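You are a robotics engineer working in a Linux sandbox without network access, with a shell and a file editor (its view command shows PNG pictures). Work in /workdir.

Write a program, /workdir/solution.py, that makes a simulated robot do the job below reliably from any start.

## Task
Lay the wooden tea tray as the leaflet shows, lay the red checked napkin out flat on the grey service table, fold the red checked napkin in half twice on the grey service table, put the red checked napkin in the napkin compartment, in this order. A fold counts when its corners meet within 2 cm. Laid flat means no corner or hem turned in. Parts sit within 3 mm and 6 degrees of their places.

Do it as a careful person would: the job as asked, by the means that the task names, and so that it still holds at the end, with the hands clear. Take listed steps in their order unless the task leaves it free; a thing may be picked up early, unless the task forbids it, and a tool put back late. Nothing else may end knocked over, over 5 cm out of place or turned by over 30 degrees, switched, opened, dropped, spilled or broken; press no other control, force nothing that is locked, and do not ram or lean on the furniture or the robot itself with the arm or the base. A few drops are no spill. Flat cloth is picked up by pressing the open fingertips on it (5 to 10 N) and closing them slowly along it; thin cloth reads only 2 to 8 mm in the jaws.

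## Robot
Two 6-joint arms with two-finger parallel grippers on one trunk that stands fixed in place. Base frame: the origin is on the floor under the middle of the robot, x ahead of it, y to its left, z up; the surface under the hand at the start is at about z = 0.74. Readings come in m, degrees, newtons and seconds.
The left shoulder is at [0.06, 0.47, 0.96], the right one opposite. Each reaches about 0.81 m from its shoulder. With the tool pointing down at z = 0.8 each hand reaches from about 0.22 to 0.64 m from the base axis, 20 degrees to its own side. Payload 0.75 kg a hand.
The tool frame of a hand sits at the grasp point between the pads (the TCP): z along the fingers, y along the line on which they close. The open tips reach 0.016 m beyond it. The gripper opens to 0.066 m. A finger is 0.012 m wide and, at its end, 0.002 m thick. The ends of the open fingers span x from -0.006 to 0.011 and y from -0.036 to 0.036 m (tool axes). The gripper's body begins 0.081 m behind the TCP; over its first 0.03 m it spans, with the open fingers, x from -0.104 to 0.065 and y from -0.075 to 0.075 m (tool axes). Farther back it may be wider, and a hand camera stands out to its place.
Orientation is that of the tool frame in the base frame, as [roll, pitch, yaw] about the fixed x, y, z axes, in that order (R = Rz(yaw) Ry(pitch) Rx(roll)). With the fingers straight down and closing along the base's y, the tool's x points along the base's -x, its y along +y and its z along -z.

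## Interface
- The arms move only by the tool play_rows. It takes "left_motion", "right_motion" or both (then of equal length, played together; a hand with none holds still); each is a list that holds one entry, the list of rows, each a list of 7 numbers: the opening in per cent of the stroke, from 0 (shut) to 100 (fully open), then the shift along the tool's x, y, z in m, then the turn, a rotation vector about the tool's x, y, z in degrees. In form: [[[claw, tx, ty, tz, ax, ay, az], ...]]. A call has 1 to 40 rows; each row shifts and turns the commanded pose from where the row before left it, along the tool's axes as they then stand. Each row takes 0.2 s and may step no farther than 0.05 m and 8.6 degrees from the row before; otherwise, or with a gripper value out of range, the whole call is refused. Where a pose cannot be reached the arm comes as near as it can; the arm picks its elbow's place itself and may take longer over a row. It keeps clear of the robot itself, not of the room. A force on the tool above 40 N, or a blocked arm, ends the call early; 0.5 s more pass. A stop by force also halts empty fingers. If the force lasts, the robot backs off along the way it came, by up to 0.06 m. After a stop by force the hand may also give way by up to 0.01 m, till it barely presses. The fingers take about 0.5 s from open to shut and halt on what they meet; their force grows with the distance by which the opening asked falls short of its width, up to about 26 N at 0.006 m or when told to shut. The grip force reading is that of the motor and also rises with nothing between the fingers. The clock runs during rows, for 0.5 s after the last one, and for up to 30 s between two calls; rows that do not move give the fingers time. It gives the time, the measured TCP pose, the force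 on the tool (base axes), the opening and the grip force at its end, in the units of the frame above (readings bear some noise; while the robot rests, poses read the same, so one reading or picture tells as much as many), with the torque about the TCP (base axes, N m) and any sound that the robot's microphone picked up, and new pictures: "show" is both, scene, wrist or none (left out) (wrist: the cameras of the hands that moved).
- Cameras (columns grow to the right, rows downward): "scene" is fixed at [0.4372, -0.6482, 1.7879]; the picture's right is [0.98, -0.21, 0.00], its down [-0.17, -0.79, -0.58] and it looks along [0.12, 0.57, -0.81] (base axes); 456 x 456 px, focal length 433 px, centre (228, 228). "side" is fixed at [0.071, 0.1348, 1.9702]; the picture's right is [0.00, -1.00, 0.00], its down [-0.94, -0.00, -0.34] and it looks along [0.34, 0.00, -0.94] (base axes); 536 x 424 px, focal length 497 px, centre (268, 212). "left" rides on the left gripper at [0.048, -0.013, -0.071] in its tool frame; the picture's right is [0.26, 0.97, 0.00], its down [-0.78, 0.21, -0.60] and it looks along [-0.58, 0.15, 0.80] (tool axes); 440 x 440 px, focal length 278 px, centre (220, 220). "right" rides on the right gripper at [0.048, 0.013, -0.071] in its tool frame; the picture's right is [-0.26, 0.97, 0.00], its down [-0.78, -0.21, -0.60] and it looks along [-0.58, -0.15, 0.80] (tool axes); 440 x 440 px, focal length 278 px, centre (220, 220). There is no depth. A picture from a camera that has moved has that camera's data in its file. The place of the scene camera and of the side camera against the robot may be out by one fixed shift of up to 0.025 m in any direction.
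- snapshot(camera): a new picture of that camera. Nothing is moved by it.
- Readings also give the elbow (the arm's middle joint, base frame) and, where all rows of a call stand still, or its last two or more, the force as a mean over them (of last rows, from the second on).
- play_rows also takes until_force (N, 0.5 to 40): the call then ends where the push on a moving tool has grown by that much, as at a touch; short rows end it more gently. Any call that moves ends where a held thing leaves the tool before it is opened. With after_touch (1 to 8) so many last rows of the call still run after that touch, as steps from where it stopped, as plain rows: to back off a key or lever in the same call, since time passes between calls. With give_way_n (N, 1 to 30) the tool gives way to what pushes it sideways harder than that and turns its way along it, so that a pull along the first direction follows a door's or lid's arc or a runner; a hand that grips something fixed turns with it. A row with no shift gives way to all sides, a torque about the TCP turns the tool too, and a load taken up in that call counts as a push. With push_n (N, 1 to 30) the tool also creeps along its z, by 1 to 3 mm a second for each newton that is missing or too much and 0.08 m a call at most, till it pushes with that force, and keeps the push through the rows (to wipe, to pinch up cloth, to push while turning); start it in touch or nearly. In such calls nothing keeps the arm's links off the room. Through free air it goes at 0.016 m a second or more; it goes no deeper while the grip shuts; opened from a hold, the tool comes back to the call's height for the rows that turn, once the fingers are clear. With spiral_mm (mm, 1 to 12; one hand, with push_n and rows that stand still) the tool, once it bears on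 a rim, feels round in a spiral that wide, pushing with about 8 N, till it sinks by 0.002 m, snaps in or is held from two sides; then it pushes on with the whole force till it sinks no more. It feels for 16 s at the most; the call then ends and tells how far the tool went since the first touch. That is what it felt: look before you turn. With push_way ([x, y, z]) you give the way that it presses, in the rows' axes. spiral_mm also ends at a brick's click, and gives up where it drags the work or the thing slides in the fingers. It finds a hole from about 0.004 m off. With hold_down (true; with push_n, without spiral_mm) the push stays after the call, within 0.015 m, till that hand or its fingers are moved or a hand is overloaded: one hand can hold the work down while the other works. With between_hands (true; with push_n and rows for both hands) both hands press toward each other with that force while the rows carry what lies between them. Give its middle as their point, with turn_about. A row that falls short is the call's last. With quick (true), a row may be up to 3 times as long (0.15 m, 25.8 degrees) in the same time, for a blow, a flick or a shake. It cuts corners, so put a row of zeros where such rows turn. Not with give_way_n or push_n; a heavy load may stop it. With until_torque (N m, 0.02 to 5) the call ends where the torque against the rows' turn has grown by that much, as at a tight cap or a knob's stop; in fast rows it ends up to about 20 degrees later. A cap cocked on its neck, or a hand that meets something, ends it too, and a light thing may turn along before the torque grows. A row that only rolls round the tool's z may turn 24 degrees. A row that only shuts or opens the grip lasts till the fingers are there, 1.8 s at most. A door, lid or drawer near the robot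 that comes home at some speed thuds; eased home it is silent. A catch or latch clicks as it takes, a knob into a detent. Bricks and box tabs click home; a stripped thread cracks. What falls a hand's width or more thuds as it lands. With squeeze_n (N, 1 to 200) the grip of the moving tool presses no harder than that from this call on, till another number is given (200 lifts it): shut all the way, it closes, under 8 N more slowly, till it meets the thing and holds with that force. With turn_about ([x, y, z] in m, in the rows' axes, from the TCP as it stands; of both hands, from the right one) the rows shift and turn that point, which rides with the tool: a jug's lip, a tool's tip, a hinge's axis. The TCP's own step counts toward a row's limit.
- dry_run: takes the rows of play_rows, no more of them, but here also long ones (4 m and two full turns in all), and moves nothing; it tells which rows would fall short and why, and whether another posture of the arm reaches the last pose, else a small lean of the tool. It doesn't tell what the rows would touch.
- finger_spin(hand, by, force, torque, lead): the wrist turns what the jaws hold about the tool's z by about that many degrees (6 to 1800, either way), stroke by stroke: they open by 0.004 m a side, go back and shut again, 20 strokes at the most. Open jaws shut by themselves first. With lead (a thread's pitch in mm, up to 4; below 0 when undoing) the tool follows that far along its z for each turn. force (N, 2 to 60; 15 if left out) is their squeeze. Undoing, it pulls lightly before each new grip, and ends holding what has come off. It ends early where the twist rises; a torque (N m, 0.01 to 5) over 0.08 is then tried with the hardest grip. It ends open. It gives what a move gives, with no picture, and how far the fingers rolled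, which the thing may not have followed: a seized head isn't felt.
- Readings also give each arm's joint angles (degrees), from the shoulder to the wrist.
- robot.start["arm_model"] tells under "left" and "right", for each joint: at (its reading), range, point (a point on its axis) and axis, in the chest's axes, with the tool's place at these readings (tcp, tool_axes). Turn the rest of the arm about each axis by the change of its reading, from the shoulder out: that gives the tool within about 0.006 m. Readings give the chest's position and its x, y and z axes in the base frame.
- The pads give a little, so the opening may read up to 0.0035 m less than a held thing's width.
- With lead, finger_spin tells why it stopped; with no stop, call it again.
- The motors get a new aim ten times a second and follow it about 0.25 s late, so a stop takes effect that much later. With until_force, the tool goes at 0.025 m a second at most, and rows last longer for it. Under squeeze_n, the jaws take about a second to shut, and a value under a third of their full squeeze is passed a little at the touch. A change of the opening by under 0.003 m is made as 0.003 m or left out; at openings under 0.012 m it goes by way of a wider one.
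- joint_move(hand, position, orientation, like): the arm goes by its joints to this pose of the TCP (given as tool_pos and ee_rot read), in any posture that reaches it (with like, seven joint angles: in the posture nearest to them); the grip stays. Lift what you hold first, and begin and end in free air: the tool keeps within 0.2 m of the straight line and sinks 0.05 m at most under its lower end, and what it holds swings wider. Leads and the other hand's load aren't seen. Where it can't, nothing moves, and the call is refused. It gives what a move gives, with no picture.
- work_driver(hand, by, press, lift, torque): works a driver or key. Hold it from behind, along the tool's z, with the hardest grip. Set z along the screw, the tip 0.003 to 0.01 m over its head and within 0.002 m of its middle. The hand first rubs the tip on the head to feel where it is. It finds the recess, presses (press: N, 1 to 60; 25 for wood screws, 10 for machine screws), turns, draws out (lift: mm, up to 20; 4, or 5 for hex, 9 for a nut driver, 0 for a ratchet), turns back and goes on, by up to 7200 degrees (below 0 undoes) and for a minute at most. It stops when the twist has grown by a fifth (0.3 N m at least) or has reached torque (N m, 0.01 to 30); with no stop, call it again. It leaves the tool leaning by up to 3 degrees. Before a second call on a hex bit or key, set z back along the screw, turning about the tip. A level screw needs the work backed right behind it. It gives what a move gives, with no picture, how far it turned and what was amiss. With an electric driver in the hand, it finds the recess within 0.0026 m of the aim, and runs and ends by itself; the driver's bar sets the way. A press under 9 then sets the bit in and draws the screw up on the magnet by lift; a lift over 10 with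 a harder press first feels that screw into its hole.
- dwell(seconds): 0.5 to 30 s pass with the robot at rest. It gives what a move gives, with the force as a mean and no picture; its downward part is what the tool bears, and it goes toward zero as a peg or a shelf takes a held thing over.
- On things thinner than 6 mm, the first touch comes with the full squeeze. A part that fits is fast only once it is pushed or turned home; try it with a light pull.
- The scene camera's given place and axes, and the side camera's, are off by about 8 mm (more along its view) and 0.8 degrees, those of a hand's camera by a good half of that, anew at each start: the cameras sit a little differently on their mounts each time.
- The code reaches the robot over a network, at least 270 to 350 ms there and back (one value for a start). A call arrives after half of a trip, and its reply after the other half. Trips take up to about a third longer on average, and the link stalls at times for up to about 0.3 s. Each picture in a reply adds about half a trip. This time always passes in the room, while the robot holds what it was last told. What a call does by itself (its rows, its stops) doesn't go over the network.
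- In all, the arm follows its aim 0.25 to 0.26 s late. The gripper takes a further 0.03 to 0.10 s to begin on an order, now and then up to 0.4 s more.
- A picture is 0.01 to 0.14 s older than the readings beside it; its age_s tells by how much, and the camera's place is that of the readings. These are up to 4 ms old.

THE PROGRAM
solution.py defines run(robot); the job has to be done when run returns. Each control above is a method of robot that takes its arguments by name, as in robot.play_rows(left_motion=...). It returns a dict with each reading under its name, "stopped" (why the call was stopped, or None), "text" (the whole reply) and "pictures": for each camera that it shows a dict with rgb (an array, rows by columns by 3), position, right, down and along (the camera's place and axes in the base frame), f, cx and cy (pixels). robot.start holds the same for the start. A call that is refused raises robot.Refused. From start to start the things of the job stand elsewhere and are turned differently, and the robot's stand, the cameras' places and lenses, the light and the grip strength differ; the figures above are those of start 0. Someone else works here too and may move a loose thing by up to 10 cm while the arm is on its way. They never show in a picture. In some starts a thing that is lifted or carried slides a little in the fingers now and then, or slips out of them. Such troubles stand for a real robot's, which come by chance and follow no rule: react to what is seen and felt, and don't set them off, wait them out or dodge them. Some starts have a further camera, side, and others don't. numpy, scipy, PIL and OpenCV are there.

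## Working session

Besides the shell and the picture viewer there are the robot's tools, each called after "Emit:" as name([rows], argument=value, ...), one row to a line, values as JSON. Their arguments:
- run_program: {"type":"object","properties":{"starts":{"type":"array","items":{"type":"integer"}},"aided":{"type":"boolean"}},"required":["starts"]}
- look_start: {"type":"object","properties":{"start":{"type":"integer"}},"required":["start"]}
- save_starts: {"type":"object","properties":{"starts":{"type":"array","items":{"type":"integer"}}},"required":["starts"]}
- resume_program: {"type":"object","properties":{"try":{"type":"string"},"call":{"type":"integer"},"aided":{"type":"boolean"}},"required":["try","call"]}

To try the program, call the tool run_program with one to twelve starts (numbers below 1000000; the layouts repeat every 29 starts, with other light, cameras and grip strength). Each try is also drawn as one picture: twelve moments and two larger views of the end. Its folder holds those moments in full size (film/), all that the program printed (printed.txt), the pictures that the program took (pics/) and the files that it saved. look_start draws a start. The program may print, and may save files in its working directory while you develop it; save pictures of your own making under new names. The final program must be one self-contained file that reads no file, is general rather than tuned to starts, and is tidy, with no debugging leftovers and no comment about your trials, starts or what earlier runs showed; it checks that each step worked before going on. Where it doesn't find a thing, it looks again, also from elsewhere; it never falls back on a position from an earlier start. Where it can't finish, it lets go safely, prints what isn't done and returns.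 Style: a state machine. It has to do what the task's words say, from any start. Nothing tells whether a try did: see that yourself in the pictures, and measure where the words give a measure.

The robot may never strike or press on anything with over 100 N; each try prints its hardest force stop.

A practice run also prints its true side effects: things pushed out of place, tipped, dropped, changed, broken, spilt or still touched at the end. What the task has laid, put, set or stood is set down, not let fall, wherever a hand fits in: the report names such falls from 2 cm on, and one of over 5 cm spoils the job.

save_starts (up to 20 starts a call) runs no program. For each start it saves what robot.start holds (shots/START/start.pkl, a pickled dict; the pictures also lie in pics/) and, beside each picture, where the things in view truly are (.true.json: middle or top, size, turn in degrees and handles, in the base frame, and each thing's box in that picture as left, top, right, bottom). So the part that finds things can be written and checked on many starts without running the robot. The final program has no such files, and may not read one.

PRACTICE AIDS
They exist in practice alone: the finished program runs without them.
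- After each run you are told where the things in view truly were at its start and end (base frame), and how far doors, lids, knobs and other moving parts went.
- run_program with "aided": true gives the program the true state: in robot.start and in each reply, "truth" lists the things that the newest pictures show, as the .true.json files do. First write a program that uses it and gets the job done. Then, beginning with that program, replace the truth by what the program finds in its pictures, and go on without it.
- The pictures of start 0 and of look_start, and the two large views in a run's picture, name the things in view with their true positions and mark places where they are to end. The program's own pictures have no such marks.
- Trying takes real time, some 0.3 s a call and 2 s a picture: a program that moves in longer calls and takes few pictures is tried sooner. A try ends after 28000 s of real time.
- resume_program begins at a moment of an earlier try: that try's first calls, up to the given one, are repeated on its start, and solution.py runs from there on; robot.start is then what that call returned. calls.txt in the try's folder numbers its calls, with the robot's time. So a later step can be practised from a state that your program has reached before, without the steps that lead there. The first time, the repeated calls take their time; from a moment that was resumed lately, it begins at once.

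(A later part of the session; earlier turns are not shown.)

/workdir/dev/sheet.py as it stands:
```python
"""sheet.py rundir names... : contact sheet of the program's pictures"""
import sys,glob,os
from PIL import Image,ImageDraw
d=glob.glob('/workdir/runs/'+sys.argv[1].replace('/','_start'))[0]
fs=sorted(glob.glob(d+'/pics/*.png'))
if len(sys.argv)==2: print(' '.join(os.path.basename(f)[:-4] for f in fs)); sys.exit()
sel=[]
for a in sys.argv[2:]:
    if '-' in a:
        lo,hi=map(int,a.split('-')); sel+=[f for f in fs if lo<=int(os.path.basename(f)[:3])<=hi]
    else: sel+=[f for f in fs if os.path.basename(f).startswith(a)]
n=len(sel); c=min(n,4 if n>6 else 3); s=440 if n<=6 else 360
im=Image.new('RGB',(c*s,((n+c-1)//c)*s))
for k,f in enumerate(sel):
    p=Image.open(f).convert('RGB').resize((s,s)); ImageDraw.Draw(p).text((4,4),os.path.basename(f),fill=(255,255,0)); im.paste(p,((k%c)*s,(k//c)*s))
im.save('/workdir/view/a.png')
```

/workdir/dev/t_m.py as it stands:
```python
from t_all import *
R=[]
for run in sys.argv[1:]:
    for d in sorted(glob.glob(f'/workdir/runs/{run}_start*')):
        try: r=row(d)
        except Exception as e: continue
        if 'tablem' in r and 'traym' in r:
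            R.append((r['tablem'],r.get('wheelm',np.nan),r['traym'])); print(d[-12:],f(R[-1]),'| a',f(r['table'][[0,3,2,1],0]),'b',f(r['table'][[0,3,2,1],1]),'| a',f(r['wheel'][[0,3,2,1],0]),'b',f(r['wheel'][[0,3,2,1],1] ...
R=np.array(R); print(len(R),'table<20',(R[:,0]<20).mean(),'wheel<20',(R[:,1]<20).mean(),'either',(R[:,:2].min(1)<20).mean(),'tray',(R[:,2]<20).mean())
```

```bash
cd /workdir/dev; python3 t_m.py 048 049 051 | cut -c1-125; for d in ../runs/051_start*; do echo $d $(grep -E "shut w|stripes|balanced|again w|recess|pull" $d/out.txt 2>/dev/null| tail -n +2 | tr '\n' ';' | tr -s ' '); done | cut -c9-260
```

```text
048_start203  16  16  14 | a   7   2  -4  -5 b  -7   1   4   2 | a   7   2  -4  -5 b  -6   1   5   0
048_start206   7   9  10 | a   1   2   1  -4 b  -2  -0   4  -1 | a   2   2   0  -4 b  -4  -0   5   0
048_start210  10   9   8 | a  -4   1   3  -0 b  -4  -2   4   3 | a  -4   1   2   1 b  -2  -0   5  -2
048_start213  30  33  27 | a  -3 -10  19  -7 b  -8  -3  -0  11 | a  -1  -9  20 -10 b  -8  -3  -1  12
048_start217  15  15  14 | a   4  -3  -2   0 b  -8   2   5   1 | a   5  -3  -3   0 b  -8   3   5   0
048_start218  20  21  11 | a   7   2   1  -9 b  -8   1   5   3 | a   8   3  -1 -11 b  -8   1   6   2
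048_start221   9   9 256 | a  -2   2   3  -3 b  -4  -1   4   2 | a  -2   0   2  -0 b  -4  -1   4   0
048_start224  12  13  15 | a   3  -2   0  -2 b  -7   1   5   1 | a   4  -2   0  -3 b  -8   1   4   2
048_start230  17  16  10 | a  -4  -6   6   4 b  -8  -1   6   3 | a  -3  -6   5   4 b  -6   0   7  -0
049_start205  27  24  12 | a -15   1  10   5 b  -4  -4   4   4 | a -13  -1   9   5 b  -2  -3   5   0
049_start206  55  53  56 | a -34  -7  20  20 b  -5   6   9 -10 | a -32  -6  19  19 b  -5   4   8  -6
049_start209  18  11   9 | a   4   2   3  -9 b  -6  -2   1   6 | a   2   1   3  -6 b  -4  -1   2   3
049_start210  57  56  58 | a  10 -11  -3   3 b -29  -8  27  10 | a  10 -11  -3   4 b -27  -8  28   7
049_start211  13  13   9 | a   1  -8   4   2 b  -8   2   4   3 | a   1  -8   4   3 b  -7   2   4   1
049_start213  22  22  18 | a  -8   3  11  -6 b  -9  -0   2   7 | a  -9   2  11  -4 b  -6   0   3   3
049_start214  50  50  53 | a -33   7  14  12 b   6   4   5 -15 | a -33   7  14  12 b   7   3   5 -14
049_start215  19  19  10 | a   2   5   4 -11 b  -4  -4   3   6 | a   3   5   3 -12 b  -4  -4   3   5
049_start224  35  34  27 | a  14 -10  -6   2 b -15  11  12  -7 | a  14  -8  -5  -0 b -16   9  11  -4
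049_start227  22  22  12 | a -10   3   7  -0 b  -8   1   6   1 | a -11   2   7   2 b  -6   2   6  -1
051_start234  11  10   8 | a  -4   3   3  -2 b  -5   1   3   2 | a  -4  -1   2   3 b  -4   3   4  -3
051_start237  17  17  16 | a   1 -10   6   3 b  -5  -1   4   2 | a   0 -11   6   4 b  -3   0   3  -0
051_start240  10   9  11 | a   0  -0   3  -2 b  -7   2   3   2 | a   0  -3   2   1 b  -4   3   5  -3
051_start243  49  50  82 | a  -8   3   6  -1 b  -8 -25  24   8 | a  -6   3   4  -1 b  -9 -25  25  10
051_start248  13  12   8 | a   3   1  -1  -3 b  -7  -0   4   3 | a   4   1  -2  -2 b  -6   0   5   1
051_start251  15  13  11 | a   4   1  -0  -4 b  -9   2   5   3 | a   4  -0  -1  -3 b  -8   3   5   1
051_start252  15  11   7 | a   3   1   6  -9 b  -6   2   3   2 | a   0  -1   5  -5 b  -6   2   4  -0
051_start254  13  13   8 | a  -2  -0   6  -4 b  -7   1   4   2 | a  -2  -0   5  -3 b  -5   2   5  -2
051_start256  12  11  10 | a   1   1   1  -3 b  -8   1   4   2 | a   1   0   0  -2 b  -7   1   4   1
051_start258  11  14  10 | a   5  -2  -2  -0 b  -5   1   4  -1 | a   6  -2  -2  -2 b  -7   1   5   2
29 table<20 0.6896551724137931 wheel<20 0.6551724137931034 either 0.6896551724137931 tray 0.7586206896551724
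051_start232
051_start233
051_start234 balanced -0.5 -1.5 along 2.1 1.2 (10, 18); shut w 17 42 drift 0 0; stripes 18,-27; recess 7,5;
051_start237 balanced -1.5 2.3 along 0.5 0.6 (4, 20); shut w 19 19 drift 0 0; stripes 28,-24; balanced -1.0 3.6 along 0.8 2.5 (12, 20); shut w 99 43 drift 0 0; recess 4,5;
051_start240 balanced -1.0 3.2 along -0.3 -0.1 (8, 18); shut w 20 32 drift 0 0; stripes 18,-25; recess 5,3;
051_start243 balanced 0.5 2.9 along 0.8 2.0 (10, 18); shut w 48 84 drift 0 0; stripes 17,-25;
051_start248 balanced 0.3 -0.3 along -0.8 0.5 (4, 20); shut w 17 50 drift 0 0; stripes 18,-26; recess 12,1; pull 10,1 rise 19 [ 0. 0. -1.]; recess 10,2; pull 7,1 rise 19 [ 0. 0. -1.]; recess 7,1;
051_start251 balanced -1.5 4.3 along -1.8 2.3 (4, 20); shut w 27 47 drift 0 0; stripes 19,-25; recess 11,23; pull 7,13 rise 19 [ 0. 0. -1.]; recess 8,17; pull 7,13 rise 19 [ 0. 0. -1.]; recess 5,12; pull 3,9 rise 19 [ 0. 0. -1.]; recess 4,9;
051_start252 balanced -1.2 1.0 along -1.8 -0.6 (10, 18); shut w 18 25 drift 0 0; stripes 18,-25; recess 7,2;
051_start254 balanced 0.0 3.9 along 0.5 0.1 (10, 18); shut w 17 23 drift 0 0; stripes 18,-24; recess 9,5; pull 7,4 rise 19 [ 0. 0. -1.]; recess 6,3;
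051_start256 balanced -1.0 3.3 along 0.2 3.4 (4, 20); shut w 17 50 drift 0 0; stripes 19,-26; recess 9,2;
051_start258 balanced 0.0 1.9 along 0.8 -1.5 (4, 20); shut w 21 42 drift 0 0; stripes 21,-28; recess 10,2; pull 7,2 rise 19 [ 0. 0. -1.]; recess 7,3;
```

```bash
cd /workdir/dev; python3 sheet.py 054/268 321 323 330 337; cat t_w3.py | head -60
```

```text
import sys,glob,re
from t_all import *
R=[]
for run in sys.argv[1:]:
    for d in sorted(glob.glob(f'/workdir/runs/{run}_start*')):
        try: r=row(d)
        except Exception: continue
        if 'table' not in r: continue
        L=pickle.load(open(d+'/log.pkl','rb')); es=[e for e in L if e['tag'] in('fold_again','bite') and e['call']=='play_rows']
        sh=[e for e in es if 'right_motion' in e['kw'] and e['kw']['right_motion'][0][-1][0]==0]
        g=[e for e in sh if 'push_n' in e['kw'] and len(e['kw']['right_motion'][0])>5]
        if not g: continue
        cut=[re.search(r'row (\d+): the arm would meet the (\w+)',e['text']) for e in es]; cut=[c.group(1)+c.group(2)[0] for c in cut if c]
        w=lambda e,h:'%2d/%2d'%(round(e[h+'_grip_width']*1e4),e[h+'_finger_force'])
        lift=[e for e in sh if e['n']>g[-1]['n']]
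        R.append((g[-1]['right_finger_force']>15,g[-1]['right_grip_width'],d[-12:].replace('_start','/'),len(g),'R',w(g[-1],'right'),w(lift[0],'right'),w(sh[-1],'right'),'L',w(g[-1],'left'),w(sh[-1],'left'),'M%3d'%r['tablem'],'a',f(r['table'][[0,3,2,1],0]),'st%2d'%r['strip'],*cut))
for x in sorted(R): print(*x[2:])
```

View /workdir/view/a.png

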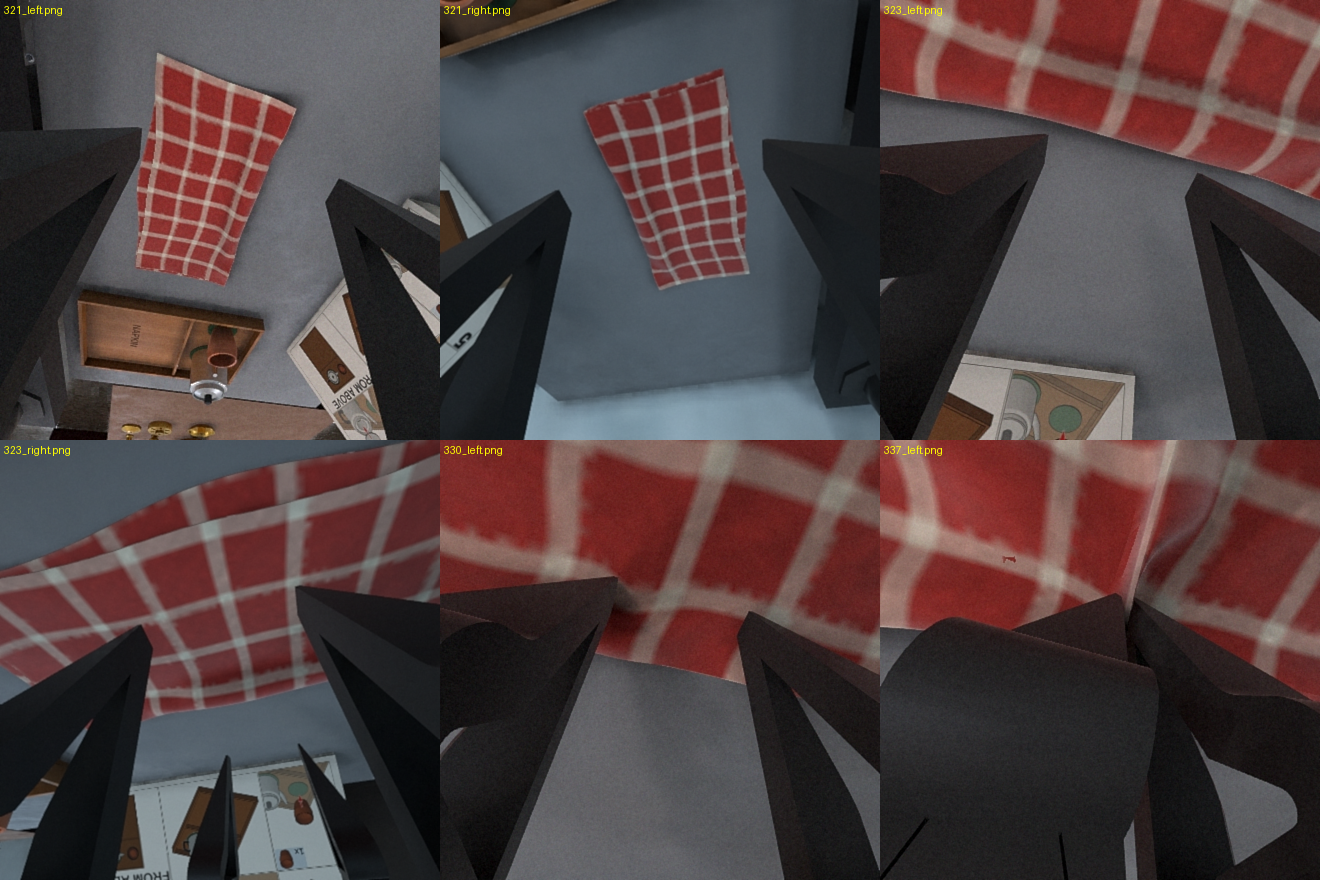

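```bash
cd /workdir/dev; for s in 259 260 261 262 263 264 265 266 268 269 270; do echo $s $(python3 sheet.py 054/$s | tr ' ' '\n' | tail -24 | sed 's/_left/L/;s/_right/R/' | tr '\n' ' '); done; for r in 041 042 043 044 045 047 048 049 050 051; do f=$(ls -d ../runs/${r}_start* | tail -1); echo $r $(grep -h "^PINCH_MARGIN\|DEV.deeper=" $f/solution.py | cut -c1-90) $(grep -h "span.through(crease" $f/solution.py | cut -c50-170); done
```

```text
259 272R 280L 280R 281L 281R 283L 283R 285L 285R 303L 303R 305L 305R 312L 317L 327L 328L 330R 345R 346R 368R 369R 377R 378R
260 268R 286L 286R 288L 288R 294L 300L 307L 313L 319L 341L 342L 344R 359R 360R 361R 377R 378R 400R 401R 402R 403R 404R 405R
261 221R 223L 223R 242L 242R 244L 244R 250L 257L 263L 270L 278L 278R 280L 280R 286L 292L 307L 308L 311R 326R 327R 348R 349R
262 252R 253L 253R 254L 254R 256L 256R 272L 272R 274L 274R 281L 287L 294L 304L 305L 307R 324R 325R 326R 347R 348R 357R 358R
263 204L 204R 205L 205R 206L 206R 208L 208R 227L 227R 229L 229R 236L 241L 247L 254L 260L 270L 271L 274R 290R 291R 312R 314R
264 221R 222L 222R 231L 231R 232L 232R 233L 233R 235L 235R 253L 253R 255L 255R 261L 267L 277L 278L 280R 296R 297R 318R 319R
265 242L 242R 244L 244R 245L 245R 246L 246R 248L 248R 266L 266R 268L 268R 274L 282L 291L 293L 294L 296R 311R 312R 333R 334R
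266 242L 242R 258L 258R 260L 260R 267L 273L 279L 286L 293L 303L 304L 306R 321R 323R 344R 345R 353R 354R 361R 362R 370R 371R
268 301L 301R 303L 303R 321L 321R 323L 323R 330L 337L 357L 358L 359L 362R 376R 378R 392R 393R 414R 415R 422R 423R 430R 432R
269 232R 233L 233R 234L 234R 235L 235R 237L 237R 253L 253R 255L 255R 261L 268L 274L 281L 290L 292L 294R 309R 310R 332R 333R
270 218L 218R 220L 220R 222L 222R 239L 239R 242L 242R 248L 254L 261L 271L 272L 274R 289R 290R 313R 314R 321R 322R 330R 331R
041 edge + (np.clip(strip, 0.01, 0.018) - 0.0025) __pycache__ ba.pkl ba2.py ba_data.py build.py calls.py common.py dv.py e1.py e2.py e3.py e55.py ed.py err2.py err_model.py f1.py f2search.py fingers_ba.py fric.py g.npy harness.py hover.py jit.pkl jit.py kin0.py lib.py mk.py mock.py mock2.py mock3.py n1.py o.sh old oldlib.py p.sh p1.py p2.py p3.py p4.py partdata.py phases.py probe_base.py q.sh r.sh r52.py resid.py score.py sheet.py show.py shw.py slack.py slides.py src t44.py t46.py t_260.py t_abs.py t_all.py t_bias.py t_cloth.py t_end.py t_f1.py t_f1r.py t_f1v.py t_f1w.py t_f2.py t_far.py t_flat.py t_flat2.py t_gain.py t_gap.py t_gap2.py t_gap3.py t_hang.py t_held.py t_heldpot.py t_hem.py t_inf.py t_lev.py t_lid.py t_ln.py t_m.py t_mesh.py t_near.py t_np.py t_p2.py t_part2.py t_pl.py t_pot.py t_rec.py t_rec2.py t_reg.py t_reg2.py t_rel.py t_rel2.py t_short.py t_shut.py t_shut2.py t_shut3.py t_shut4.py t_spot.py t_st.py t_stage.py t_stripe.py t_sur.py t_tk.py t_top_data.py t_top_show.py t_turn0.py t_turn1.py t_u2.py t_under.py t_v.py t_w.py t_w2.py t_w3.py t_wr.py t_yaw.py tab.py tang.py tidy1.py tidy2.py top.pkl top.py trace.py tray_ba.py x42.py x43.py x44.py x45.py x46.py x47.py x48.py x49.py x50.py xf.py xg.py xn.py xo.py xp.py xq.py xr.py xs.py xt.py xu.py xv.py xw.py xx.py zoom.py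 far - 0.001 __pycache__ ba.pkl ba2.py ba_data.py build.py calls.py common.py dv.py e1.py e2.py e3.py e55.py ed.py err2.py err_model.py f1.py f2search.py fingers_ba.py fric.py g.npy harness.py hover.py jit.pkl jit.py kin0.py lib.py mk.py mock.py mock2.py mock3.py n1.py o.sh old oldlib.py p.sh p1.py p2.py p3.py p4.py partdata.py phases.py probe_base.py q.sh r.sh r52.py resid.py score.py sheet.py show.py shw.py slack.py slides.py src t44.py t46.py t_260.py t_abs.py t_all.py t_bias.py t_cloth.py t_end.py t_f1.py t_f1r.py t_f1v.py t_f1w.py t_f2.py t_far.py t_flat.py t_flat2.py t_gain.py t_gap.py t_gap2.py t_gap3.py t_hang.py t_held.py t_heldpot.py t_hem.py t_inf.py t_lev.py t_lid.py t_ln.py t_m.py t_mesh.py t_near.py t_np.py t_p2.py t_part2.py t_pl.py t_pot.py t_rec.py t_rec2.py t_reg.py t_reg2.py t_rel.py t_rel2.py t_short.py t_shut.py t_shut2.py t_shut3.py t_shut4.py t_spot.py t_st.py t_stage.py t_stripe.py t_sur.py t_tk.py t_top_data.py t_top_show.py t_turn0.py t_turn1.py t_u2.py t_under.py t_v.py t_w.py t_w2.py t_w3.py t_wr.py t_yaw.py tab.py tang.py tidy1.py tidy2.py top.pkl top.py trace.py tray_ba.py x42.py x43.py x44.py x45.py x46.py x47.py x48.py x49.py x50.py xf.py xg.py xn.py xo.py xp.py xq.py xr.py xs.py xt.py xu.py xv.py xw.py xx.py zoom.py left).leaning()
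042 edge + (np.clip(strip, 0.01, 0.018) - 0.0025) __pycache__ ba.pkl ba2.py ba_data.py build.py calls.py common.py dv.py e1.py e2.py e3.py e55.py ed.py err2.py err_model.py f1.py f2search.py fingers_ba.py fric.py g.npy harness.py hover.py jit.pkl jit.py kin0.py lib.py mk.py mock.py mock2.py mock3.py n1.py o.sh old oldlib.py p.sh p1.py p2.py p3.py p4.py partdata.py phases.py probe_base.py q.sh r.sh r52.py resid.py score.py sheet.py show.py shw.py slack.py slides.py src t44.py t46.py t_260.py t_abs.py t_all.py t_bias.py t_cloth.py t_end.py t_f1.py t_f1r.py t_f1v.py t_f1w.py t_f2.py t_far.py t_flat.py t_flat2.py t_gain.py t_gap.py t_gap2.py t_gap3.py t_hang.py t_held.py t_heldpot.py t_hem.py t_inf.py t_lev.py t_lid.py t_ln.py t_m.py t_mesh.py t_near.py t_np.py t_p2.py t_part2.py t_pl.py t_pot.py t_rec.py t_rec2.py t_reg.py t_reg2.py t_rel.py t_rel2.py t_short.py t_shut.py t_shut2.py t_shut3.py t_shut4.py t_spot.py t_st.py t_stage.py t_stripe.py t_sur.py t_tk.py t_top_data.py t_top_show.py t_turn0.py t_turn1.py t_u2.py t_under.py t_v.py t_w.py t_w2.py t_w3.py t_wr.py t_yaw.py tab.py tang.py tidy1.py tidy2.py top.pkl top.py trace.py tray_ba.py x42.py x43.py x44.py x45.py x46.py x47.py x48.py x49.py x50.py xf.py xg.py xn.py xo.py xp.py xq.py xr.py xs.py xt.py xu.py xv.py xw.py xx.py zoom.py far - 0.001 __pycache__ ba.pkl ba2.py ba_data.py build.py calls.py common.py dv.py e1.py e2.py e3.py e55.py ed.py err2.py err_model.py f1.py f2search.py fingers_ba.py fric.py g.npy harness.py hover.py jit.pkl jit.py kin0.py lib.py mk.py mock.py mock2.py mock3.py n1.py o.sh old oldlib.py p.sh p1.py p2.py p3.py p4.py partdata.py phases.py probe_base.py q.sh r.sh r52.py resid.py score.py sheet.py show.py shw.py slack.py slides.py src t44.py t46.py t_260.py t_abs.py t_all.py t_bias.py t_cloth.py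 t_end.py t_f1.py t_f1r.py t_f1v.py t_f1w.py t_f2.py t_far.py t_flat.py t_flat2.py t_gain.py t_gap.py t_gap2.py t_gap3.py t_hang.py t_held.py t_heldpot.py t_hem.py t_inf.py t_lev.py t_lid.py t_ln.py t_m.py t_mesh.py t_near.py t_np.py t_p2.py t_part2.py t_pl.py t_pot.py t_rec.py t_rec2.py t_reg.py t_reg2.py t_rel.py t_rel2.py t_short.py t_shut.py t_shut2.py t_shut3.py t_shut4.py t_spot.py t_st.py t_stage.py t_stripe.py t_sur.py t_tk.py t_top_data.py t_top_show.py t_turn0.py t_turn1.py t_u2.py t_under.py t_v.py t_w.py t_w2.py t_w3.py t_wr.py t_yaw.py tab.py tang.py tidy1.py tidy2.py top.pkl top.py trace.py tray_ba.py x42.py x43.py x44.py x45.py x46.py x47.py x48.py x49.py x50.py xf.py xg.py xn.py xo.py xp.py xq.py xr.py xs.py xt.py xu.py xv.py xw.py xx.py zoom.py left).leaning()
043 edge + (np.clip(strip, 0.01, 0.018) - 0.0025) __pycache__ ba.pkl ba2.py ba_data.py build.py calls.py common.py dv.py e1.py e2.py e3.py e55.py ed.py err2.py err_model.py f1.py f2search.py fingers_ba.py fric.py g.npy harness.py hover.py jit.pkl jit.py kin0.py lib.py mk.py mock.py mock2.py mock3.py n1.py o.sh old oldlib.py p.sh p1.py p2.py p3.py p4.py partdata.py phases.py probe_base.py q.sh r.sh r52.py resid.py score.py sheet.py show.py shw.py slack.py slides.py src t44.py t46.py t_260.py t_abs.py t_all.py t_bias.py t_cloth.py t_end.py t_f1.py t_f1r.py t_f1v.py t_f1w.py t_f2.py t_far.py t_flat.py t_flat2.py t_gain.py t_gap.py t_gap2.py t_gap3.py t_hang.py t_held.py t_heldpot.py t_hem.py t_inf.py t_lev.py t_lid.py t_ln.py t_m.py t_mesh.py t_near.py t_np.py t_p2.py t_part2.py t_pl.py t_pot.py t_rec.py t_rec2.py t_reg.py t_reg2.py t_rel.py t_rel2.py t_short.py t_shut.py t_shut2.py t_shut3.py t_shut4.py t_spot.py t_st.py t_stage.py t_stripe.py t_sur.py t_tk.py t_top_data.py t_top_show.py t_turn0.py t_turn1.py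 t_u2.py t_under.py t_v.py t_w.py t_w2.py t_w3.py t_wr.py t_yaw.py tab.py tang.py tidy1.py tidy2.py top.pkl top.py trace.py tray_ba.py x42.py x43.py x44.py x45.py x46.py x47.py x48.py x49.py x50.py xf.py xg.py xn.py xo.py xp.py xq.py xr.py xs.py xt.py xu.py xv.py xw.py xx.py zoom.py far - 0.001 __pycache__ ba.pkl ba2.py ba_data.py build.py calls.py common.py dv.py e1.py e2.py e3.py e55.py ed.py err2.py err_model.py f1.py f2search.py fingers_ba.py fric.py g.npy harness.py hover.py jit.pkl jit.py kin0.py lib.py mk.py mock.py mock2.py mock3.py n1.py o.sh old oldlib.py p.sh p1.py p2.py p3.py p4.py partdata.py phases.py probe_base.py q.sh r.sh r52.py resid.py score.py sheet.py show.py shw.py slack.py slides.py src t44.py t46.py t_260.py t_abs.py t_all.py t_bias.py t_cloth.py t_end.py t_f1.py t_f1r.py t_f1v.py t_f1w.py t_f2.py t_far.py t_flat.py t_flat2.py t_gain.py t_gap.py t_gap2.py t_gap3.py t_hang.py t_held.py t_heldpot.py t_hem.py t_inf.py t_lev.py t_lid.py t_ln.py t_m.py t_mesh.py t_near.py t_np.py t_p2.py t_part2.py t_pl.py t_pot.py t_rec.py t_rec2.py t_reg.py t_reg2.py t_rel.py t_rel2.py t_short.py t_shut.py t_shut2.py t_shut3.py t_shut4.py t_spot.py t_st.py t_stage.py t_stripe.py t_sur.py t_tk.py t_top_data.py t_top_show.py t_turn0.py t_turn1.py t_u2.py t_under.py t_v.py t_w.py t_w2.py t_w3.py t_wr.py t_yaw.py tab.py tang.py tidy1.py tidy2.py top.pkl top.py trace.py tray_ba.py x42.py x43.py x44.py x45.py x46.py x47.py x48.py x49.py x50.py xf.py xg.py xn.py xo.py xp.py xq.py xr.py xs.py xt.py xu.py xv.py xw.py xx.py zoom.py left).leaning()
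044 edge + (np.clip(strip, 0.01, 0.018) - 0.0025) __pycache__ ba.pkl ba2.py ba_data.py build.py calls.py common.py dv.py e1.py e2.py e3.py e55.py ed.py err2.py err_model.py f1.py f2search.py fingers_ba.py fric.py g.npy harness.py hover.py jit.pkl jit.py kin0.py lib.py mk.py mock.py mock2.py mock3.py n1.py o.sh old oldlib.py p.sh p1.py p2.py p3.py p4.py partdata.py phases.py probe_base.py q.sh r.sh r52.py resid.py score.py sheet.py show.py shw.py slack.py slides.py src t44.py t46.py t_260.py t_abs.py t_all.py t_bias.py t_cloth.py t_end.py t_f1.py t_f1r.py t_f1v.py t_f1w.py t_f2.py t_far.py t_flat.py t_flat2.py t_gain.py t_gap.py t_gap2.py t_gap3.py t_hang.py t_held.py t_heldpot.py t_hem.py t_inf.py t_lev.py t_lid.py t_ln.py t_m.py t_mesh.py t_near.py t_np.py t_p2.py t_part2.py t_pl.py t_pot.py t_rec.py t_rec2.py t_reg.py t_reg2.py t_rel.py t_rel2.py t_short.py t_shut.py t_shut2.py t_shut3.py t_shut4.py t_spot.py t_st.py t_stage.py t_stripe.py t_sur.py t_tk.py t_top_data.py t_top_show.py t_turn0.py t_turn1.py t_u2.py t_under.py t_v.py t_w.py t_w2.py t_w3.py t_wr.py t_yaw.py tab.py tang.py tidy1.py tidy2.py top.pkl top.py trace.py tray_ba.py x42.py x43.py x44.py x45.py x46.py x47.py x48.py x49.py x50.py xf.py xg.py xn.py xo.py xp.py xq.py xr.py xs.py xt.py xu.py xv.py xw.py xx.py zoom.py far - 0.001 __pycache__ ba.pkl ba2.py ba_data.py build.py calls.py common.py dv.py e1.py e2.py e3.py e55.py ed.py err2.py err_model.py f1.py f2search.py fingers_ba.py fric.py g.npy harness.py hover.py jit.pkl jit.py kin0.py lib.py mk.py mock.py mock2.py mock3.py n1.py o.sh old oldlib.py p.sh p1.py p2.py p3.py p4.py partdata.py phases.py probe_base.py q.sh r.sh r52.py resid.py score.py sheet.py show.py shw.py slack.py slides.py src t44.py t46.py t_260.py t_abs.py t_all.py t_bias.py t_cloth.py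 t_end.py t_f1.py t_f1r.py t_f1v.py t_f1w.py t_f2.py t_far.py t_flat.py t_flat2.py t_gain.py t_gap.py t_gap2.py t_gap3.py t_hang.py t_held.py t_heldpot.py t_hem.py t_inf.py t_lev.py t_lid.py t_ln.py t_m.py t_mesh.py t_near.py t_np.py t_p2.py t_part2.py t_pl.py t_pot.py t_rec.py t_rec2.py t_reg.py t_reg2.py t_rel.py t_rel2.py t_short.py t_shut.py t_shut2.py t_shut3.py t_shut4.py t_spot.py t_st.py t_stage.py t_stripe.py t_sur.py t_tk.py t_top_data.py t_top_show.py t_turn0.py t_turn1.py t_u2.py t_under.py t_v.py t_w.py t_w2.py t_w3.py t_wr.py t_yaw.py tab.py tang.py tidy1.py tidy2.py top.pkl top.py trace.py tray_ba.py x42.py x43.py x44.py x45.py x46.py x47.py x48.py x49.py x50.py xf.py xg.py xn.py xo.py xp.py xq.py xr.py xs.py xt.py xu.py xv.py xw.py xx.py zoom.py left).leaning()
045 edge + (np.clip(strip, 0.01, 0.018) - 0.0025) __pycache__ ba.pkl ba2.py ba_data.py build.py calls.py common.py dv.py e1.py e2.py e3.py e55.py ed.py err2.py err_model.py f1.py f2search.py fingers_ba.py fric.py g.npy harness.py hover.py jit.pkl jit.py kin0.py lib.py mk.py mock.py mock2.py mock3.py n1.py o.sh old oldlib.py p.sh p1.py p2.py p3.py p4.py partdata.py phases.py probe_base.py q.sh r.sh r52.py resid.py score.py sheet.py show.py shw.py slack.py slides.py src t44.py t46.py t_260.py t_abs.py t_all.py t_bias.py t_cloth.py t_end.py t_f1.py t_f1r.py t_f1v.py t_f1w.py t_f2.py t_far.py t_flat.py t_flat2.py t_gain.py t_gap.py t_gap2.py t_gap3.py t_hang.py t_held.py t_heldpot.py t_hem.py t_inf.py t_lev.py t_lid.py t_ln.py t_m.py t_mesh.py t_near.py t_np.py t_p2.py t_part2.py t_pl.py t_pot.py t_rec.py t_rec2.py t_reg.py t_reg2.py t_rel.py t_rel2.py t_short.py t_shut.py t_shut2.py t_shut3.py t_shut4.py t_spot.py t_st.py t_stage.py t_stripe.py t_sur.py t_tk.py t_top_data.py t_top_show.py t_turn0.py t_turn1.py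 t_u2.py t_under.py t_v.py t_w.py t_w2.py t_w3.py t_wr.py t_yaw.py tab.py tang.py tidy1.py tidy2.py top.pkl top.py trace.py tray_ba.py x42.py x43.py x44.py x45.py x46.py x47.py x48.py x49.py x50.py xf.py xg.py xn.py xo.py xp.py xq.py xr.py xs.py xt.py xu.py xv.py xw.py xx.py zoom.py far - 0.001 __pycache__ ba.pkl ba2.py ba_data.py build.py calls.py common.py dv.py e1.py e2.py e3.py e55.py ed.py err2.py err_model.py f1.py f2search.py fingers_ba.py fric.py g.npy harness.py hover.py jit.pkl jit.py kin0.py lib.py mk.py mock.py mock2.py mock3.py n1.py o.sh old oldlib.py p.sh p1.py p2.py p3.py p4.py partdata.py phases.py probe_base.py q.sh r.sh r52.py resid.py score.py sheet.py show.py shw.py slack.py slides.py src t44.py t46.py t_260.py t_abs.py t_all.py t_bias.py t_cloth.py t_end.py t_f1.py t_f1r.py t_f1v.py t_f1w.py t_f2.py t_far.py t_flat.py t_flat2.py t_gain.py t_gap.py t_gap2.py t_gap3.py t_hang.py t_held.py t_heldpot.py t_hem.py t_inf.py t_lev.py t_lid.py t_ln.py t_m.py t_mesh.py t_near.py t_np.py t_p2.py t_part2.py t_pl.py t_pot.py t_rec.py t_rec2.py t_reg.py t_reg2.py t_rel.py t_rel2.py t_short.py t_shut.py t_shut2.py t_shut3.py t_shut4.py t_spot.py t_st.py t_stage.py t_stripe.py t_sur.py t_tk.py t_top_data.py t_top_show.py t_turn0.py t_turn1.py t_u2.py t_under.py t_v.py t_w.py t_w2.py t_w3.py t_wr.py t_yaw.py tab.py tang.py tidy1.py tidy2.py top.pkl top.py trace.py tray_ba.py x42.py x43.py x44.py x45.py x46.py x47.py x48.py x49.py x50.py xf.py xg.py xn.py xo.py xp.py xq.py xr.py xs.py xt.py xu.py xv.py xw.py xx.py zoom.py left).leaning()
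047 edge + (np.clip(strip, 0.01, 0.018) - 0.0015) __pycache__ ba.pkl ba2.py ba_data.py build.py calls.py common.py dv.py e1.py e2.py e3.py e55.py ed.py err2.py err_model.py f1.py f2search.py fingers_ba.py fric.py g.npy harness.py hover.py jit.pkl jit.py kin0.py lib.py mk.py mock.py mock2.py mock3.py n1.py o.sh old oldlib.py p.sh p1.py p2.py p3.py p4.py partdata.py phases.py probe_base.py q.sh r.sh r52.py resid.py score.py sheet.py show.py shw.py slack.py slides.py src t44.py t46.py t_260.py t_abs.py t_all.py t_bias.py t_cloth.py t_end.py t_f1.py t_f1r.py t_f1v.py t_f1w.py t_f2.py t_far.py t_flat.py t_flat2.py t_gain.py t_gap.py t_gap2.py t_gap3.py t_hang.py t_held.py t_heldpot.py t_hem.py t_inf.py t_lev.py t_lid.py t_ln.py t_m.py t_mesh.py t_near.py t_np.py t_p2.py t_part2.py t_pl.py t_pot.py t_rec.py t_rec2.py t_reg.py t_reg2.py t_rel.py t_rel2.py t_short.py t_shut.py t_shut2.py t_shut3.py t_shut4.py t_spot.py t_st.py t_stage.py t_stripe.py t_sur.py t_tk.py t_top_data.py t_top_show.py t_turn0.py t_turn1.py t_u2.py t_under.py t_v.py t_w.py t_w2.py t_w3.py t_wr.py t_yaw.py tab.py tang.py tidy1.py tidy2.py top.pkl top.py trace.py tray_ba.py x42.py x43.py x44.py x45.py x46.py x47.py x48.py x49.py x50.py xf.py xg.py xn.py xo.py xp.py xq.py xr.py xs.py xt.py xu.py xv.py xw.py xx.py zoom.py far - 0.001 __pycache__ ba.pkl ba2.py ba_data.py build.py calls.py common.py dv.py e1.py e2.py e3.py e55.py ed.py err2.py err_model.py f1.py f2search.py fingers_ba.py fric.py g.npy harness.py hover.py jit.pkl jit.py kin0.py lib.py mk.py mock.py mock2.py mock3.py n1.py o.sh old oldlib.py p.sh p1.py p2.py p3.py p4.py partdata.py phases.py probe_base.py q.sh r.sh r52.py resid.py score.py sheet.py show.py shw.py slack.py slides.py src t44.py t46.py t_260.py t_abs.py t_all.py t_bias.py t_cloth.py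 t_end.py t_f1.py t_f1r.py t_f1v.py t_f1w.py t_f2.py t_far.py t_flat.py t_flat2.py t_gain.py t_gap.py t_gap2.py t_gap3.py t_hang.py t_held.py t_heldpot.py t_hem.py t_inf.py t_lev.py t_lid.py t_ln.py t_m.py t_mesh.py t_near.py t_np.py t_p2.py t_part2.py t_pl.py t_pot.py t_rec.py t_rec2.py t_reg.py t_reg2.py t_rel.py t_rel2.py t_short.py t_shut.py t_shut2.py t_shut3.py t_shut4.py t_spot.py t_st.py t_stage.py t_stripe.py t_sur.py t_tk.py t_top_data.py t_top_show.py t_turn0.py t_turn1.py t_u2.py t_under.py t_v.py t_w.py t_w2.py t_w3.py t_wr.py t_yaw.py tab.py tang.py tidy1.py tidy2.py top.pkl top.py trace.py tray_ba.py x42.py x43.py x44.py x45.py x46.py x47.py x48.py x49.py x50.py xf.py xg.py xn.py xo.py xp.py xq.py xr.py xs.py xt.py xu.py xv.py xw.py xx.py zoom.py left).leaning()
048 PINCH_MARGIN = 0.0025 # the fingertips land this far short of the upper layer, so tha PINCH_MARGIN=.0055 edge + (np.clip(strip, 0.005, 0.018) - PINCH_MARGIN) __pycache__ ba.pkl ba2.py ba_data.py build.py calls.py common.py dv.py e1.py e2.py e3.py e55.py ed.py err2.py err_model.py f1.py f2search.py fingers_ba.py fric.py g.npy harness.py hover.py jit.pkl jit.py kin0.py lib.py mk.py mock.py mock2.py mock3.py n1.py o.sh old oldlib.py p.sh p1.py p2.py p3.py p4.py partdata.py phases.py probe_base.py q.sh r.sh r52.py resid.py score.py sheet.py show.py shw.py slack.py slides.py src t44.py t46.py t_260.py t_abs.py t_all.py t_bias.py t_cloth.py t_end.py t_f1.py t_f1r.py t_f1v.py t_f1w.py t_f2.py t_far.py t_flat.py t_flat2.py t_gain.py t_gap.py t_gap2.py t_gap3.py t_hang.py t_held.py t_heldpot.py t_hem.py t_inf.py t_lev.py t_lid.py t_ln.py t_m.py t_mesh.py t_near.py t_np.py t_p2.py t_part2.py t_pl.py t_pot.py t_rec.py t_rec2.py t_reg.py t_reg2.py t_rel.py t_rel2.py t_short.py t_shut.py t_shut2.py t_shut3.py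 t_shut4.py t_spot.py t_st.py t_stage.py t_stripe.py t_sur.py t_tk.py t_top_data.py t_top_show.py t_turn0.py t_turn1.py t_u2.py t_under.py t_v.py t_w.py t_w2.py t_w3.py t_wr.py t_yaw.py tab.py tang.py tidy1.py tidy2.py top.pkl top.py trace.py tray_ba.py x42.py x43.py x44.py x45.py x46.py x47.py x48.py x49.py x50.py xf.py xg.py xn.py xo.py xp.py xq.py xr.py xs.py xt.py xu.py xv.py xw.py xx.py zoom.py far - 0.001 __pycache__ ba.pkl ba2.py ba_data.py build.py calls.py common.py dv.py e1.py e2.py e3.py e55.py ed.py err2.py err_model.py f1.py f2search.py fingers_ba.py fric.py g.npy harness.py hover.py jit.pkl jit.py kin0.py lib.py mk.py mock.py mock2.py mock3.py n1.py o.sh old oldlib.py p.sh p1.py p2.py p3.py p4.py partdata.py phases.py probe_base.py q.sh r.sh r52.py resid.py score.py sheet.py show.py shw.py slack.py slides.py src t44.py t46.py t_260.py t_abs.py t_all.py t_bias.py t_cloth.py t_end.py t_f1.py t_f1r.py t_f1v.py t_f1w.py t_f2.py t_far.py t_flat.py t_flat2.py t_gain.py t_gap.py t_gap2.py t_gap3.py t_hang.py t_held.py t_heldpot.py t_hem.py t_inf.py t_lev.py t_lid.py t_ln.py t_m.py t_mesh.py t_near.py t_np.py t_p2.py t_part2.py t_pl.py t_pot.py t_rec.py t_rec2.py t_reg.py t_reg2.py t_rel.py t_rel2.py t_short.py t_shut.py t_shut2.py t_shut3.py t_shut4.py t_spot.py t_st.py t_stage.py t_stripe.py t_sur.py t_tk.py t_top_data.py t_top_show.py t_turn0.py t_turn1.py t_u2.py t_under.py t_v.py t_w.py t_w2.py t_w3.py t_wr.py t_yaw.py tab.py tang.py tidy1.py tidy2.py top.pkl top.py trace.py tray_ba.py x42.py x43.py x44.py x45.py x46.py x47.py x48.py x49.py x50.py xf.py xg.py xn.py xo.py xp.py xq.py xr.py xs.py xt.py xu.py xv.py xw.py xx.py zoom.py left).leaning()
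049 PINCH_MARGIN = 0.0035 # the fingertips land this far short of the upper layer, so tha PINCH_MARGIN=.008 edge + (np.clip(strip, 0.005, 0.018) - PINCH_MARGIN) __pycache__ ba.pkl ba2.py ba_data.py build.py calls.py common.py dv.py e1.py e2.py e3.py e55.py ed.py err2.py err_model.py f1.py f2search.py fingers_ba.py fric.py g.npy harness.py hover.py jit.pkl jit.py kin0.py lib.py mk.py mock.py mock2.py mock3.py n1.py o.sh old oldlib.py p.sh p1.py p2.py p3.py p4.py partdata.py phases.py probe_base.py q.sh r.sh r52.py resid.py score.py sheet.py show.py shw.py slack.py slides.py src t44.py t46.py t_260.py t_abs.py t_all.py t_bias.py t_cloth.py t_end.py t_f1.py t_f1r.py t_f1v.py t_f1w.py t_f2.py t_far.py t_flat.py t_flat2.py t_gain.py t_gap.py t_gap2.py t_gap3.py t_hang.py t_held.py t_heldpot.py t_hem.py t_inf.py t_lev.py t_lid.py t_ln.py t_m.py t_mesh.py t_near.py t_np.py t_p2.py t_part2.py t_pl.py t_pot.py t_rec.py t_rec2.py t_reg.py t_reg2.py t_rel.py t_rel2.py t_short.py t_shut.py t_shut2.py t_shut3.py t_shut4.py t_spot.py t_st.py t_stage.py t_stripe.py t_sur.py t_tk.py t_top_data.py t_top_show.py t_turn0.py t_turn1.py t_u2.py t_under.py t_v.py t_w.py t_w2.py t_w3.py t_wr.py t_yaw.py tab.py tang.py tidy1.py tidy2.py top.pkl top.py trace.py tray_ba.py x42.py x43.py x44.py x45.py x46.py x47.py x48.py x49.py x50.py xf.py xg.py xn.py xo.py xp.py xq.py xr.py xs.py xt.py xu.py xv.py xw.py xx.py zoom.py far - 0.001 __pycache__ ba.pkl ba2.py ba_data.py build.py calls.py common.py dv.py e1.py e2.py e3.py e55.py ed.py err2.py err_model.py f1.py f2search.py fingers_ba.py fric.py g.npy harness.py hover.py jit.pkl jit.py kin0.py lib.py mk.py mock.py mock2.py mock3.py n1.py o.sh old oldlib.py p.sh p1.py p2.py p3.py p4.py partdata.py phases.py probe_base.py q.sh r.sh r52.py resid.py score.py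 sheet.py show.py shw.py slack.py slides.py src t44.py t46.py t_260.py t_abs.py t_all.py t_bias.py t_cloth.py t_end.py t_f1.py t_f1r.py t_f1v.py t_f1w.py t_f2.py t_far.py t_flat.py t_flat2.py t_gain.py t_gap.py t_gap2.py t_gap3.py t_hang.py t_held.py t_heldpot.py t_hem.py t_inf.py t_lev.py t_lid.py t_ln.py t_m.py t_mesh.py t_near.py t_np.py t_p2.py t_part2.py t_pl.py t_pot.py t_rec.py t_rec2.py t_reg.py t_reg2.py t_rel.py t_rel2.py t_short.py t_shut.py t_shut2.py t_shut3.py t_shut4.py t_spot.py t_st.py t_stage.py t_stripe.py t_sur.py t_tk.py t_top_data.py t_top_show.py t_turn0.py t_turn1.py t_u2.py t_under.py t_v.py t_w.py t_w2.py t_w3.py t_wr.py t_yaw.py tab.py tang.py tidy1.py tidy2.py top.pkl top.py trace.py tray_ba.py x42.py x43.py x44.py x45.py x46.py x47.py x48.py x49.py x50.py xf.py xg.py xn.py xo.py xp.py xq.py xr.py xs.py xt.py xu.py xv.py xw.py xx.py zoom.py left).leaning()
050 PINCH_MARGIN = 0.0035 # the fingertips land this far short of the upper layer, so tha PINCH_MARGIN=.0075 edge + (np.clip(strip, 0.005, 0.018) - PINCH_MARGIN) __pycache__ ba.pkl ba2.py ba_data.py build.py calls.py common.py dv.py e1.py e2.py e3.py e55.py ed.py err2.py err_model.py f1.py f2search.py fingers_ba.py fric.py g.npy harness.py hover.py jit.pkl jit.py kin0.py lib.py mk.py mock.py mock2.py mock3.py n1.py o.sh old oldlib.py p.sh p1.py p2.py p3.py p4.py partdata.py phases.py probe_base.py q.sh r.sh r52.py resid.py score.py sheet.py show.py shw.py slack.py slides.py src t44.py t46.py t_260.py t_abs.py t_all.py t_bias.py t_cloth.py t_end.py t_f1.py t_f1r.py t_f1v.py t_f1w.py t_f2.py t_far.py t_flat.py t_flat2.py t_gain.py t_gap.py t_gap2.py t_gap3.py t_hang.py t_held.py t_heldpot.py t_hem.py t_inf.py t_lev.py t_lid.py t_ln.py t_m.py t_mesh.py t_near.py t_np.py t_p2.py t_part2.py t_pl.py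 t_pot.py t_rec.py t_rec2.py t_reg.py t_reg2.py t_rel.py t_rel2.py t_short.py t_shut.py t_shut2.py t_shut3.py t_shut4.py t_spot.py t_st.py t_stage.py t_stripe.py t_sur.py t_tk.py t_top_data.py t_top_show.py t_turn0.py t_turn1.py t_u2.py t_under.py t_v.py t_w.py t_w2.py t_w3.py t_wr.py t_yaw.py tab.py tang.py tidy1.py tidy2.py top.pkl top.py trace.py tray_ba.py x42.py x43.py x44.py x45.py x46.py x47.py x48.py x49.py x50.py xf.py xg.py xn.py xo.py xp.py xq.py xr.py xs.py xt.py xu.py xv.py xw.py xx.py zoom.py far - 0.001 __pycache__ ba.pkl ba2.py ba_data.py build.py calls.py common.py dv.py e1.py e2.py e3.py e55.py ed.py err2.py err_model.py f1.py f2search.py fingers_ba.py fric.py g.npy harness.py hover.py jit.pkl jit.py kin0.py lib.py mk.py mock.py mock2.py mock3.py n1.py o.sh old oldlib.py p.sh p1.py p2.py p3.py p4.py partdata.py phases.py probe_base.py q.sh r.sh r52.py resid.py score.py sheet.py show.py shw.py slack.py slides.py src t44.py t46.py t_260.py t_abs.py t_all.py t_bias.py t_cloth.py t_end.py t_f1.py t_f1r.py t_f1v.py t_f1w.py t_f2.py t_far.py t_flat.py t_flat2.py t_gain.py t_gap.py t_gap2.py t_gap3.py t_hang.py t_held.py t_heldpot.py t_hem.py t_inf.py t_lev.py t_lid.py t_ln.py t_m.py t_mesh.py t_near.py t_np.py t_p2.py t_part2.py t_pl.py t_pot.py t_rec.py t_rec2.py t_reg.py t_reg2.py t_rel.py t_rel2.py t_short.py t_shut.py t_shut2.py t_shut3.py t_shut4.py t_spot.py t_st.py t_stage.py t_stripe.py t_sur.py t_tk.py t_top_data.py t_top_show.py t_turn0.py t_turn1.py t_u2.py t_under.py t_v.py t_w.py t_w2.py t_w3.py t_wr.py t_yaw.py tab.py tang.py tidy1.py tidy2.py top.pkl top.py trace.py tray_ba.py x42.py x43.py x44.py x45.py x46.py x47.py x48.py x49.py x50.py xf.py xg.py xn.py xo.py xp.py xq.py xr.py xs.py xt.py xu.py xv.py xw.py xx.py zoom.py left).leaning()
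051 PINCH_MARGIN = 0.003 # the fingertips land this far short of the upper layer, so tha edge + (np.clip(strip, 0.005, 0.018) - PINCH_MARGIN) __pycache__ ba.pkl ba2.py ba_data.py build.py calls.py common.py dv.py e1.py e2.py e3.py e55.py ed.py err2.py err_model.py f1.py f2search.py fingers_ba.py fric.py g.npy harness.py hover.py jit.pkl jit.py kin0.py lib.py mk.py mock.py mock2.py mock3.py n1.py o.sh old oldlib.py p.sh p1.py p2.py p3.py p4.py partdata.py phases.py probe_base.py q.sh r.sh r52.py resid.py score.py sheet.py show.py shw.py slack.py slides.py src t44.py t46.py t_260.py t_abs.py t_all.py t_bias.py t_cloth.py t_end.py t_f1.py t_f1r.py t_f1v.py t_f1w.py t_f2.py t_far.py t_flat.py t_flat2.py t_gain.py t_gap.py t_gap2.py t_gap3.py t_hang.py t_held.py t_heldpot.py t_hem.py t_inf.py t_lev.py t_lid.py t_ln.py t_m.py t_mesh.py t_near.py t_np.py t_p2.py t_part2.py t_pl.py t_pot.py t_rec.py t_rec2.py t_reg.py t_reg2.py t_rel.py t_rel2.py t_short.py t_shut.py t_shut2.py t_shut3.py t_shut4.py t_spot.py t_st.py t_stage.py t_stripe.py t_sur.py t_tk.py t_top_data.py t_top_show.py t_turn0.py t_turn1.py t_u2.py t_under.py t_v.py t_w.py t_w2.py t_w3.py t_wr.py t_yaw.py tab.py tang.py tidy1.py tidy2.py top.pkl top.py trace.py tray_ba.py x42.py x43.py x44.py x45.py x46.py x47.py x48.py x49.py x50.py xf.py xg.py xn.py xo.py xp.py xq.py xr.py xs.py xt.py xu.py xv.py xw.py xx.py zoom.py far - 0.001 __pycache__ ba.pkl ba2.py ba_data.py build.py calls.py common.py dv.py e1.py e2.py e3.py e55.py ed.py err2.py err_model.py f1.py f2search.py fingers_ba.py fric.py g.npy harness.py hover.py jit.pkl jit.py kin0.py lib.py mk.py mock.py mock2.py mock3.py n1.py o.sh old oldlib.py p.sh p1.py p2.py p3.py p4.py partdata.py phases.py probe_base.py q.sh r.sh r52.py resid.py score.py sheet.py show.py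 shw.py slack.py slides.py src t44.py t46.py t_260.py t_abs.py t_all.py t_bias.py t_cloth.py t_end.py t_f1.py t_f1r.py t_f1v.py t_f1w.py t_f2.py t_far.py t_flat.py t_flat2.py t_gain.py t_gap.py t_gap2.py t_gap3.py t_hang.py t_held.py t_heldpot.py t_hem.py t_inf.py t_lev.py t_lid.py t_ln.py t_m.py t_mesh.py t_near.py t_np.py t_p2.py t_part2.py t_pl.py t_pot.py t_rec.py t_rec2.py t_reg.py t_reg2.py t_rel.py t_rel2.py t_short.py t_shut.py t_shut2.py t_shut3.py t_shut4.py t_spot.py t_st.py t_stage.py t_stripe.py t_sur.py t_tk.py t_top_data.py t_top_show.py t_turn0.py t_turn1.py t_u2.py t_under.py t_v.py t_w.py t_w2.py t_w3.py t_wr.py t_yaw.py tab.py tang.py tidy1.py tidy2.py top.pkl top.py trace.py tray_ba.py x42.py x43.py x44.py x45.py x46.py x47.py x48.py x49.py x50.py xf.py xg.py xn.py xo.py xp.py xq.py xr.py xs.py xt.py xu.py xv.py xw.py xx.py zoom.py left).leaning()
```

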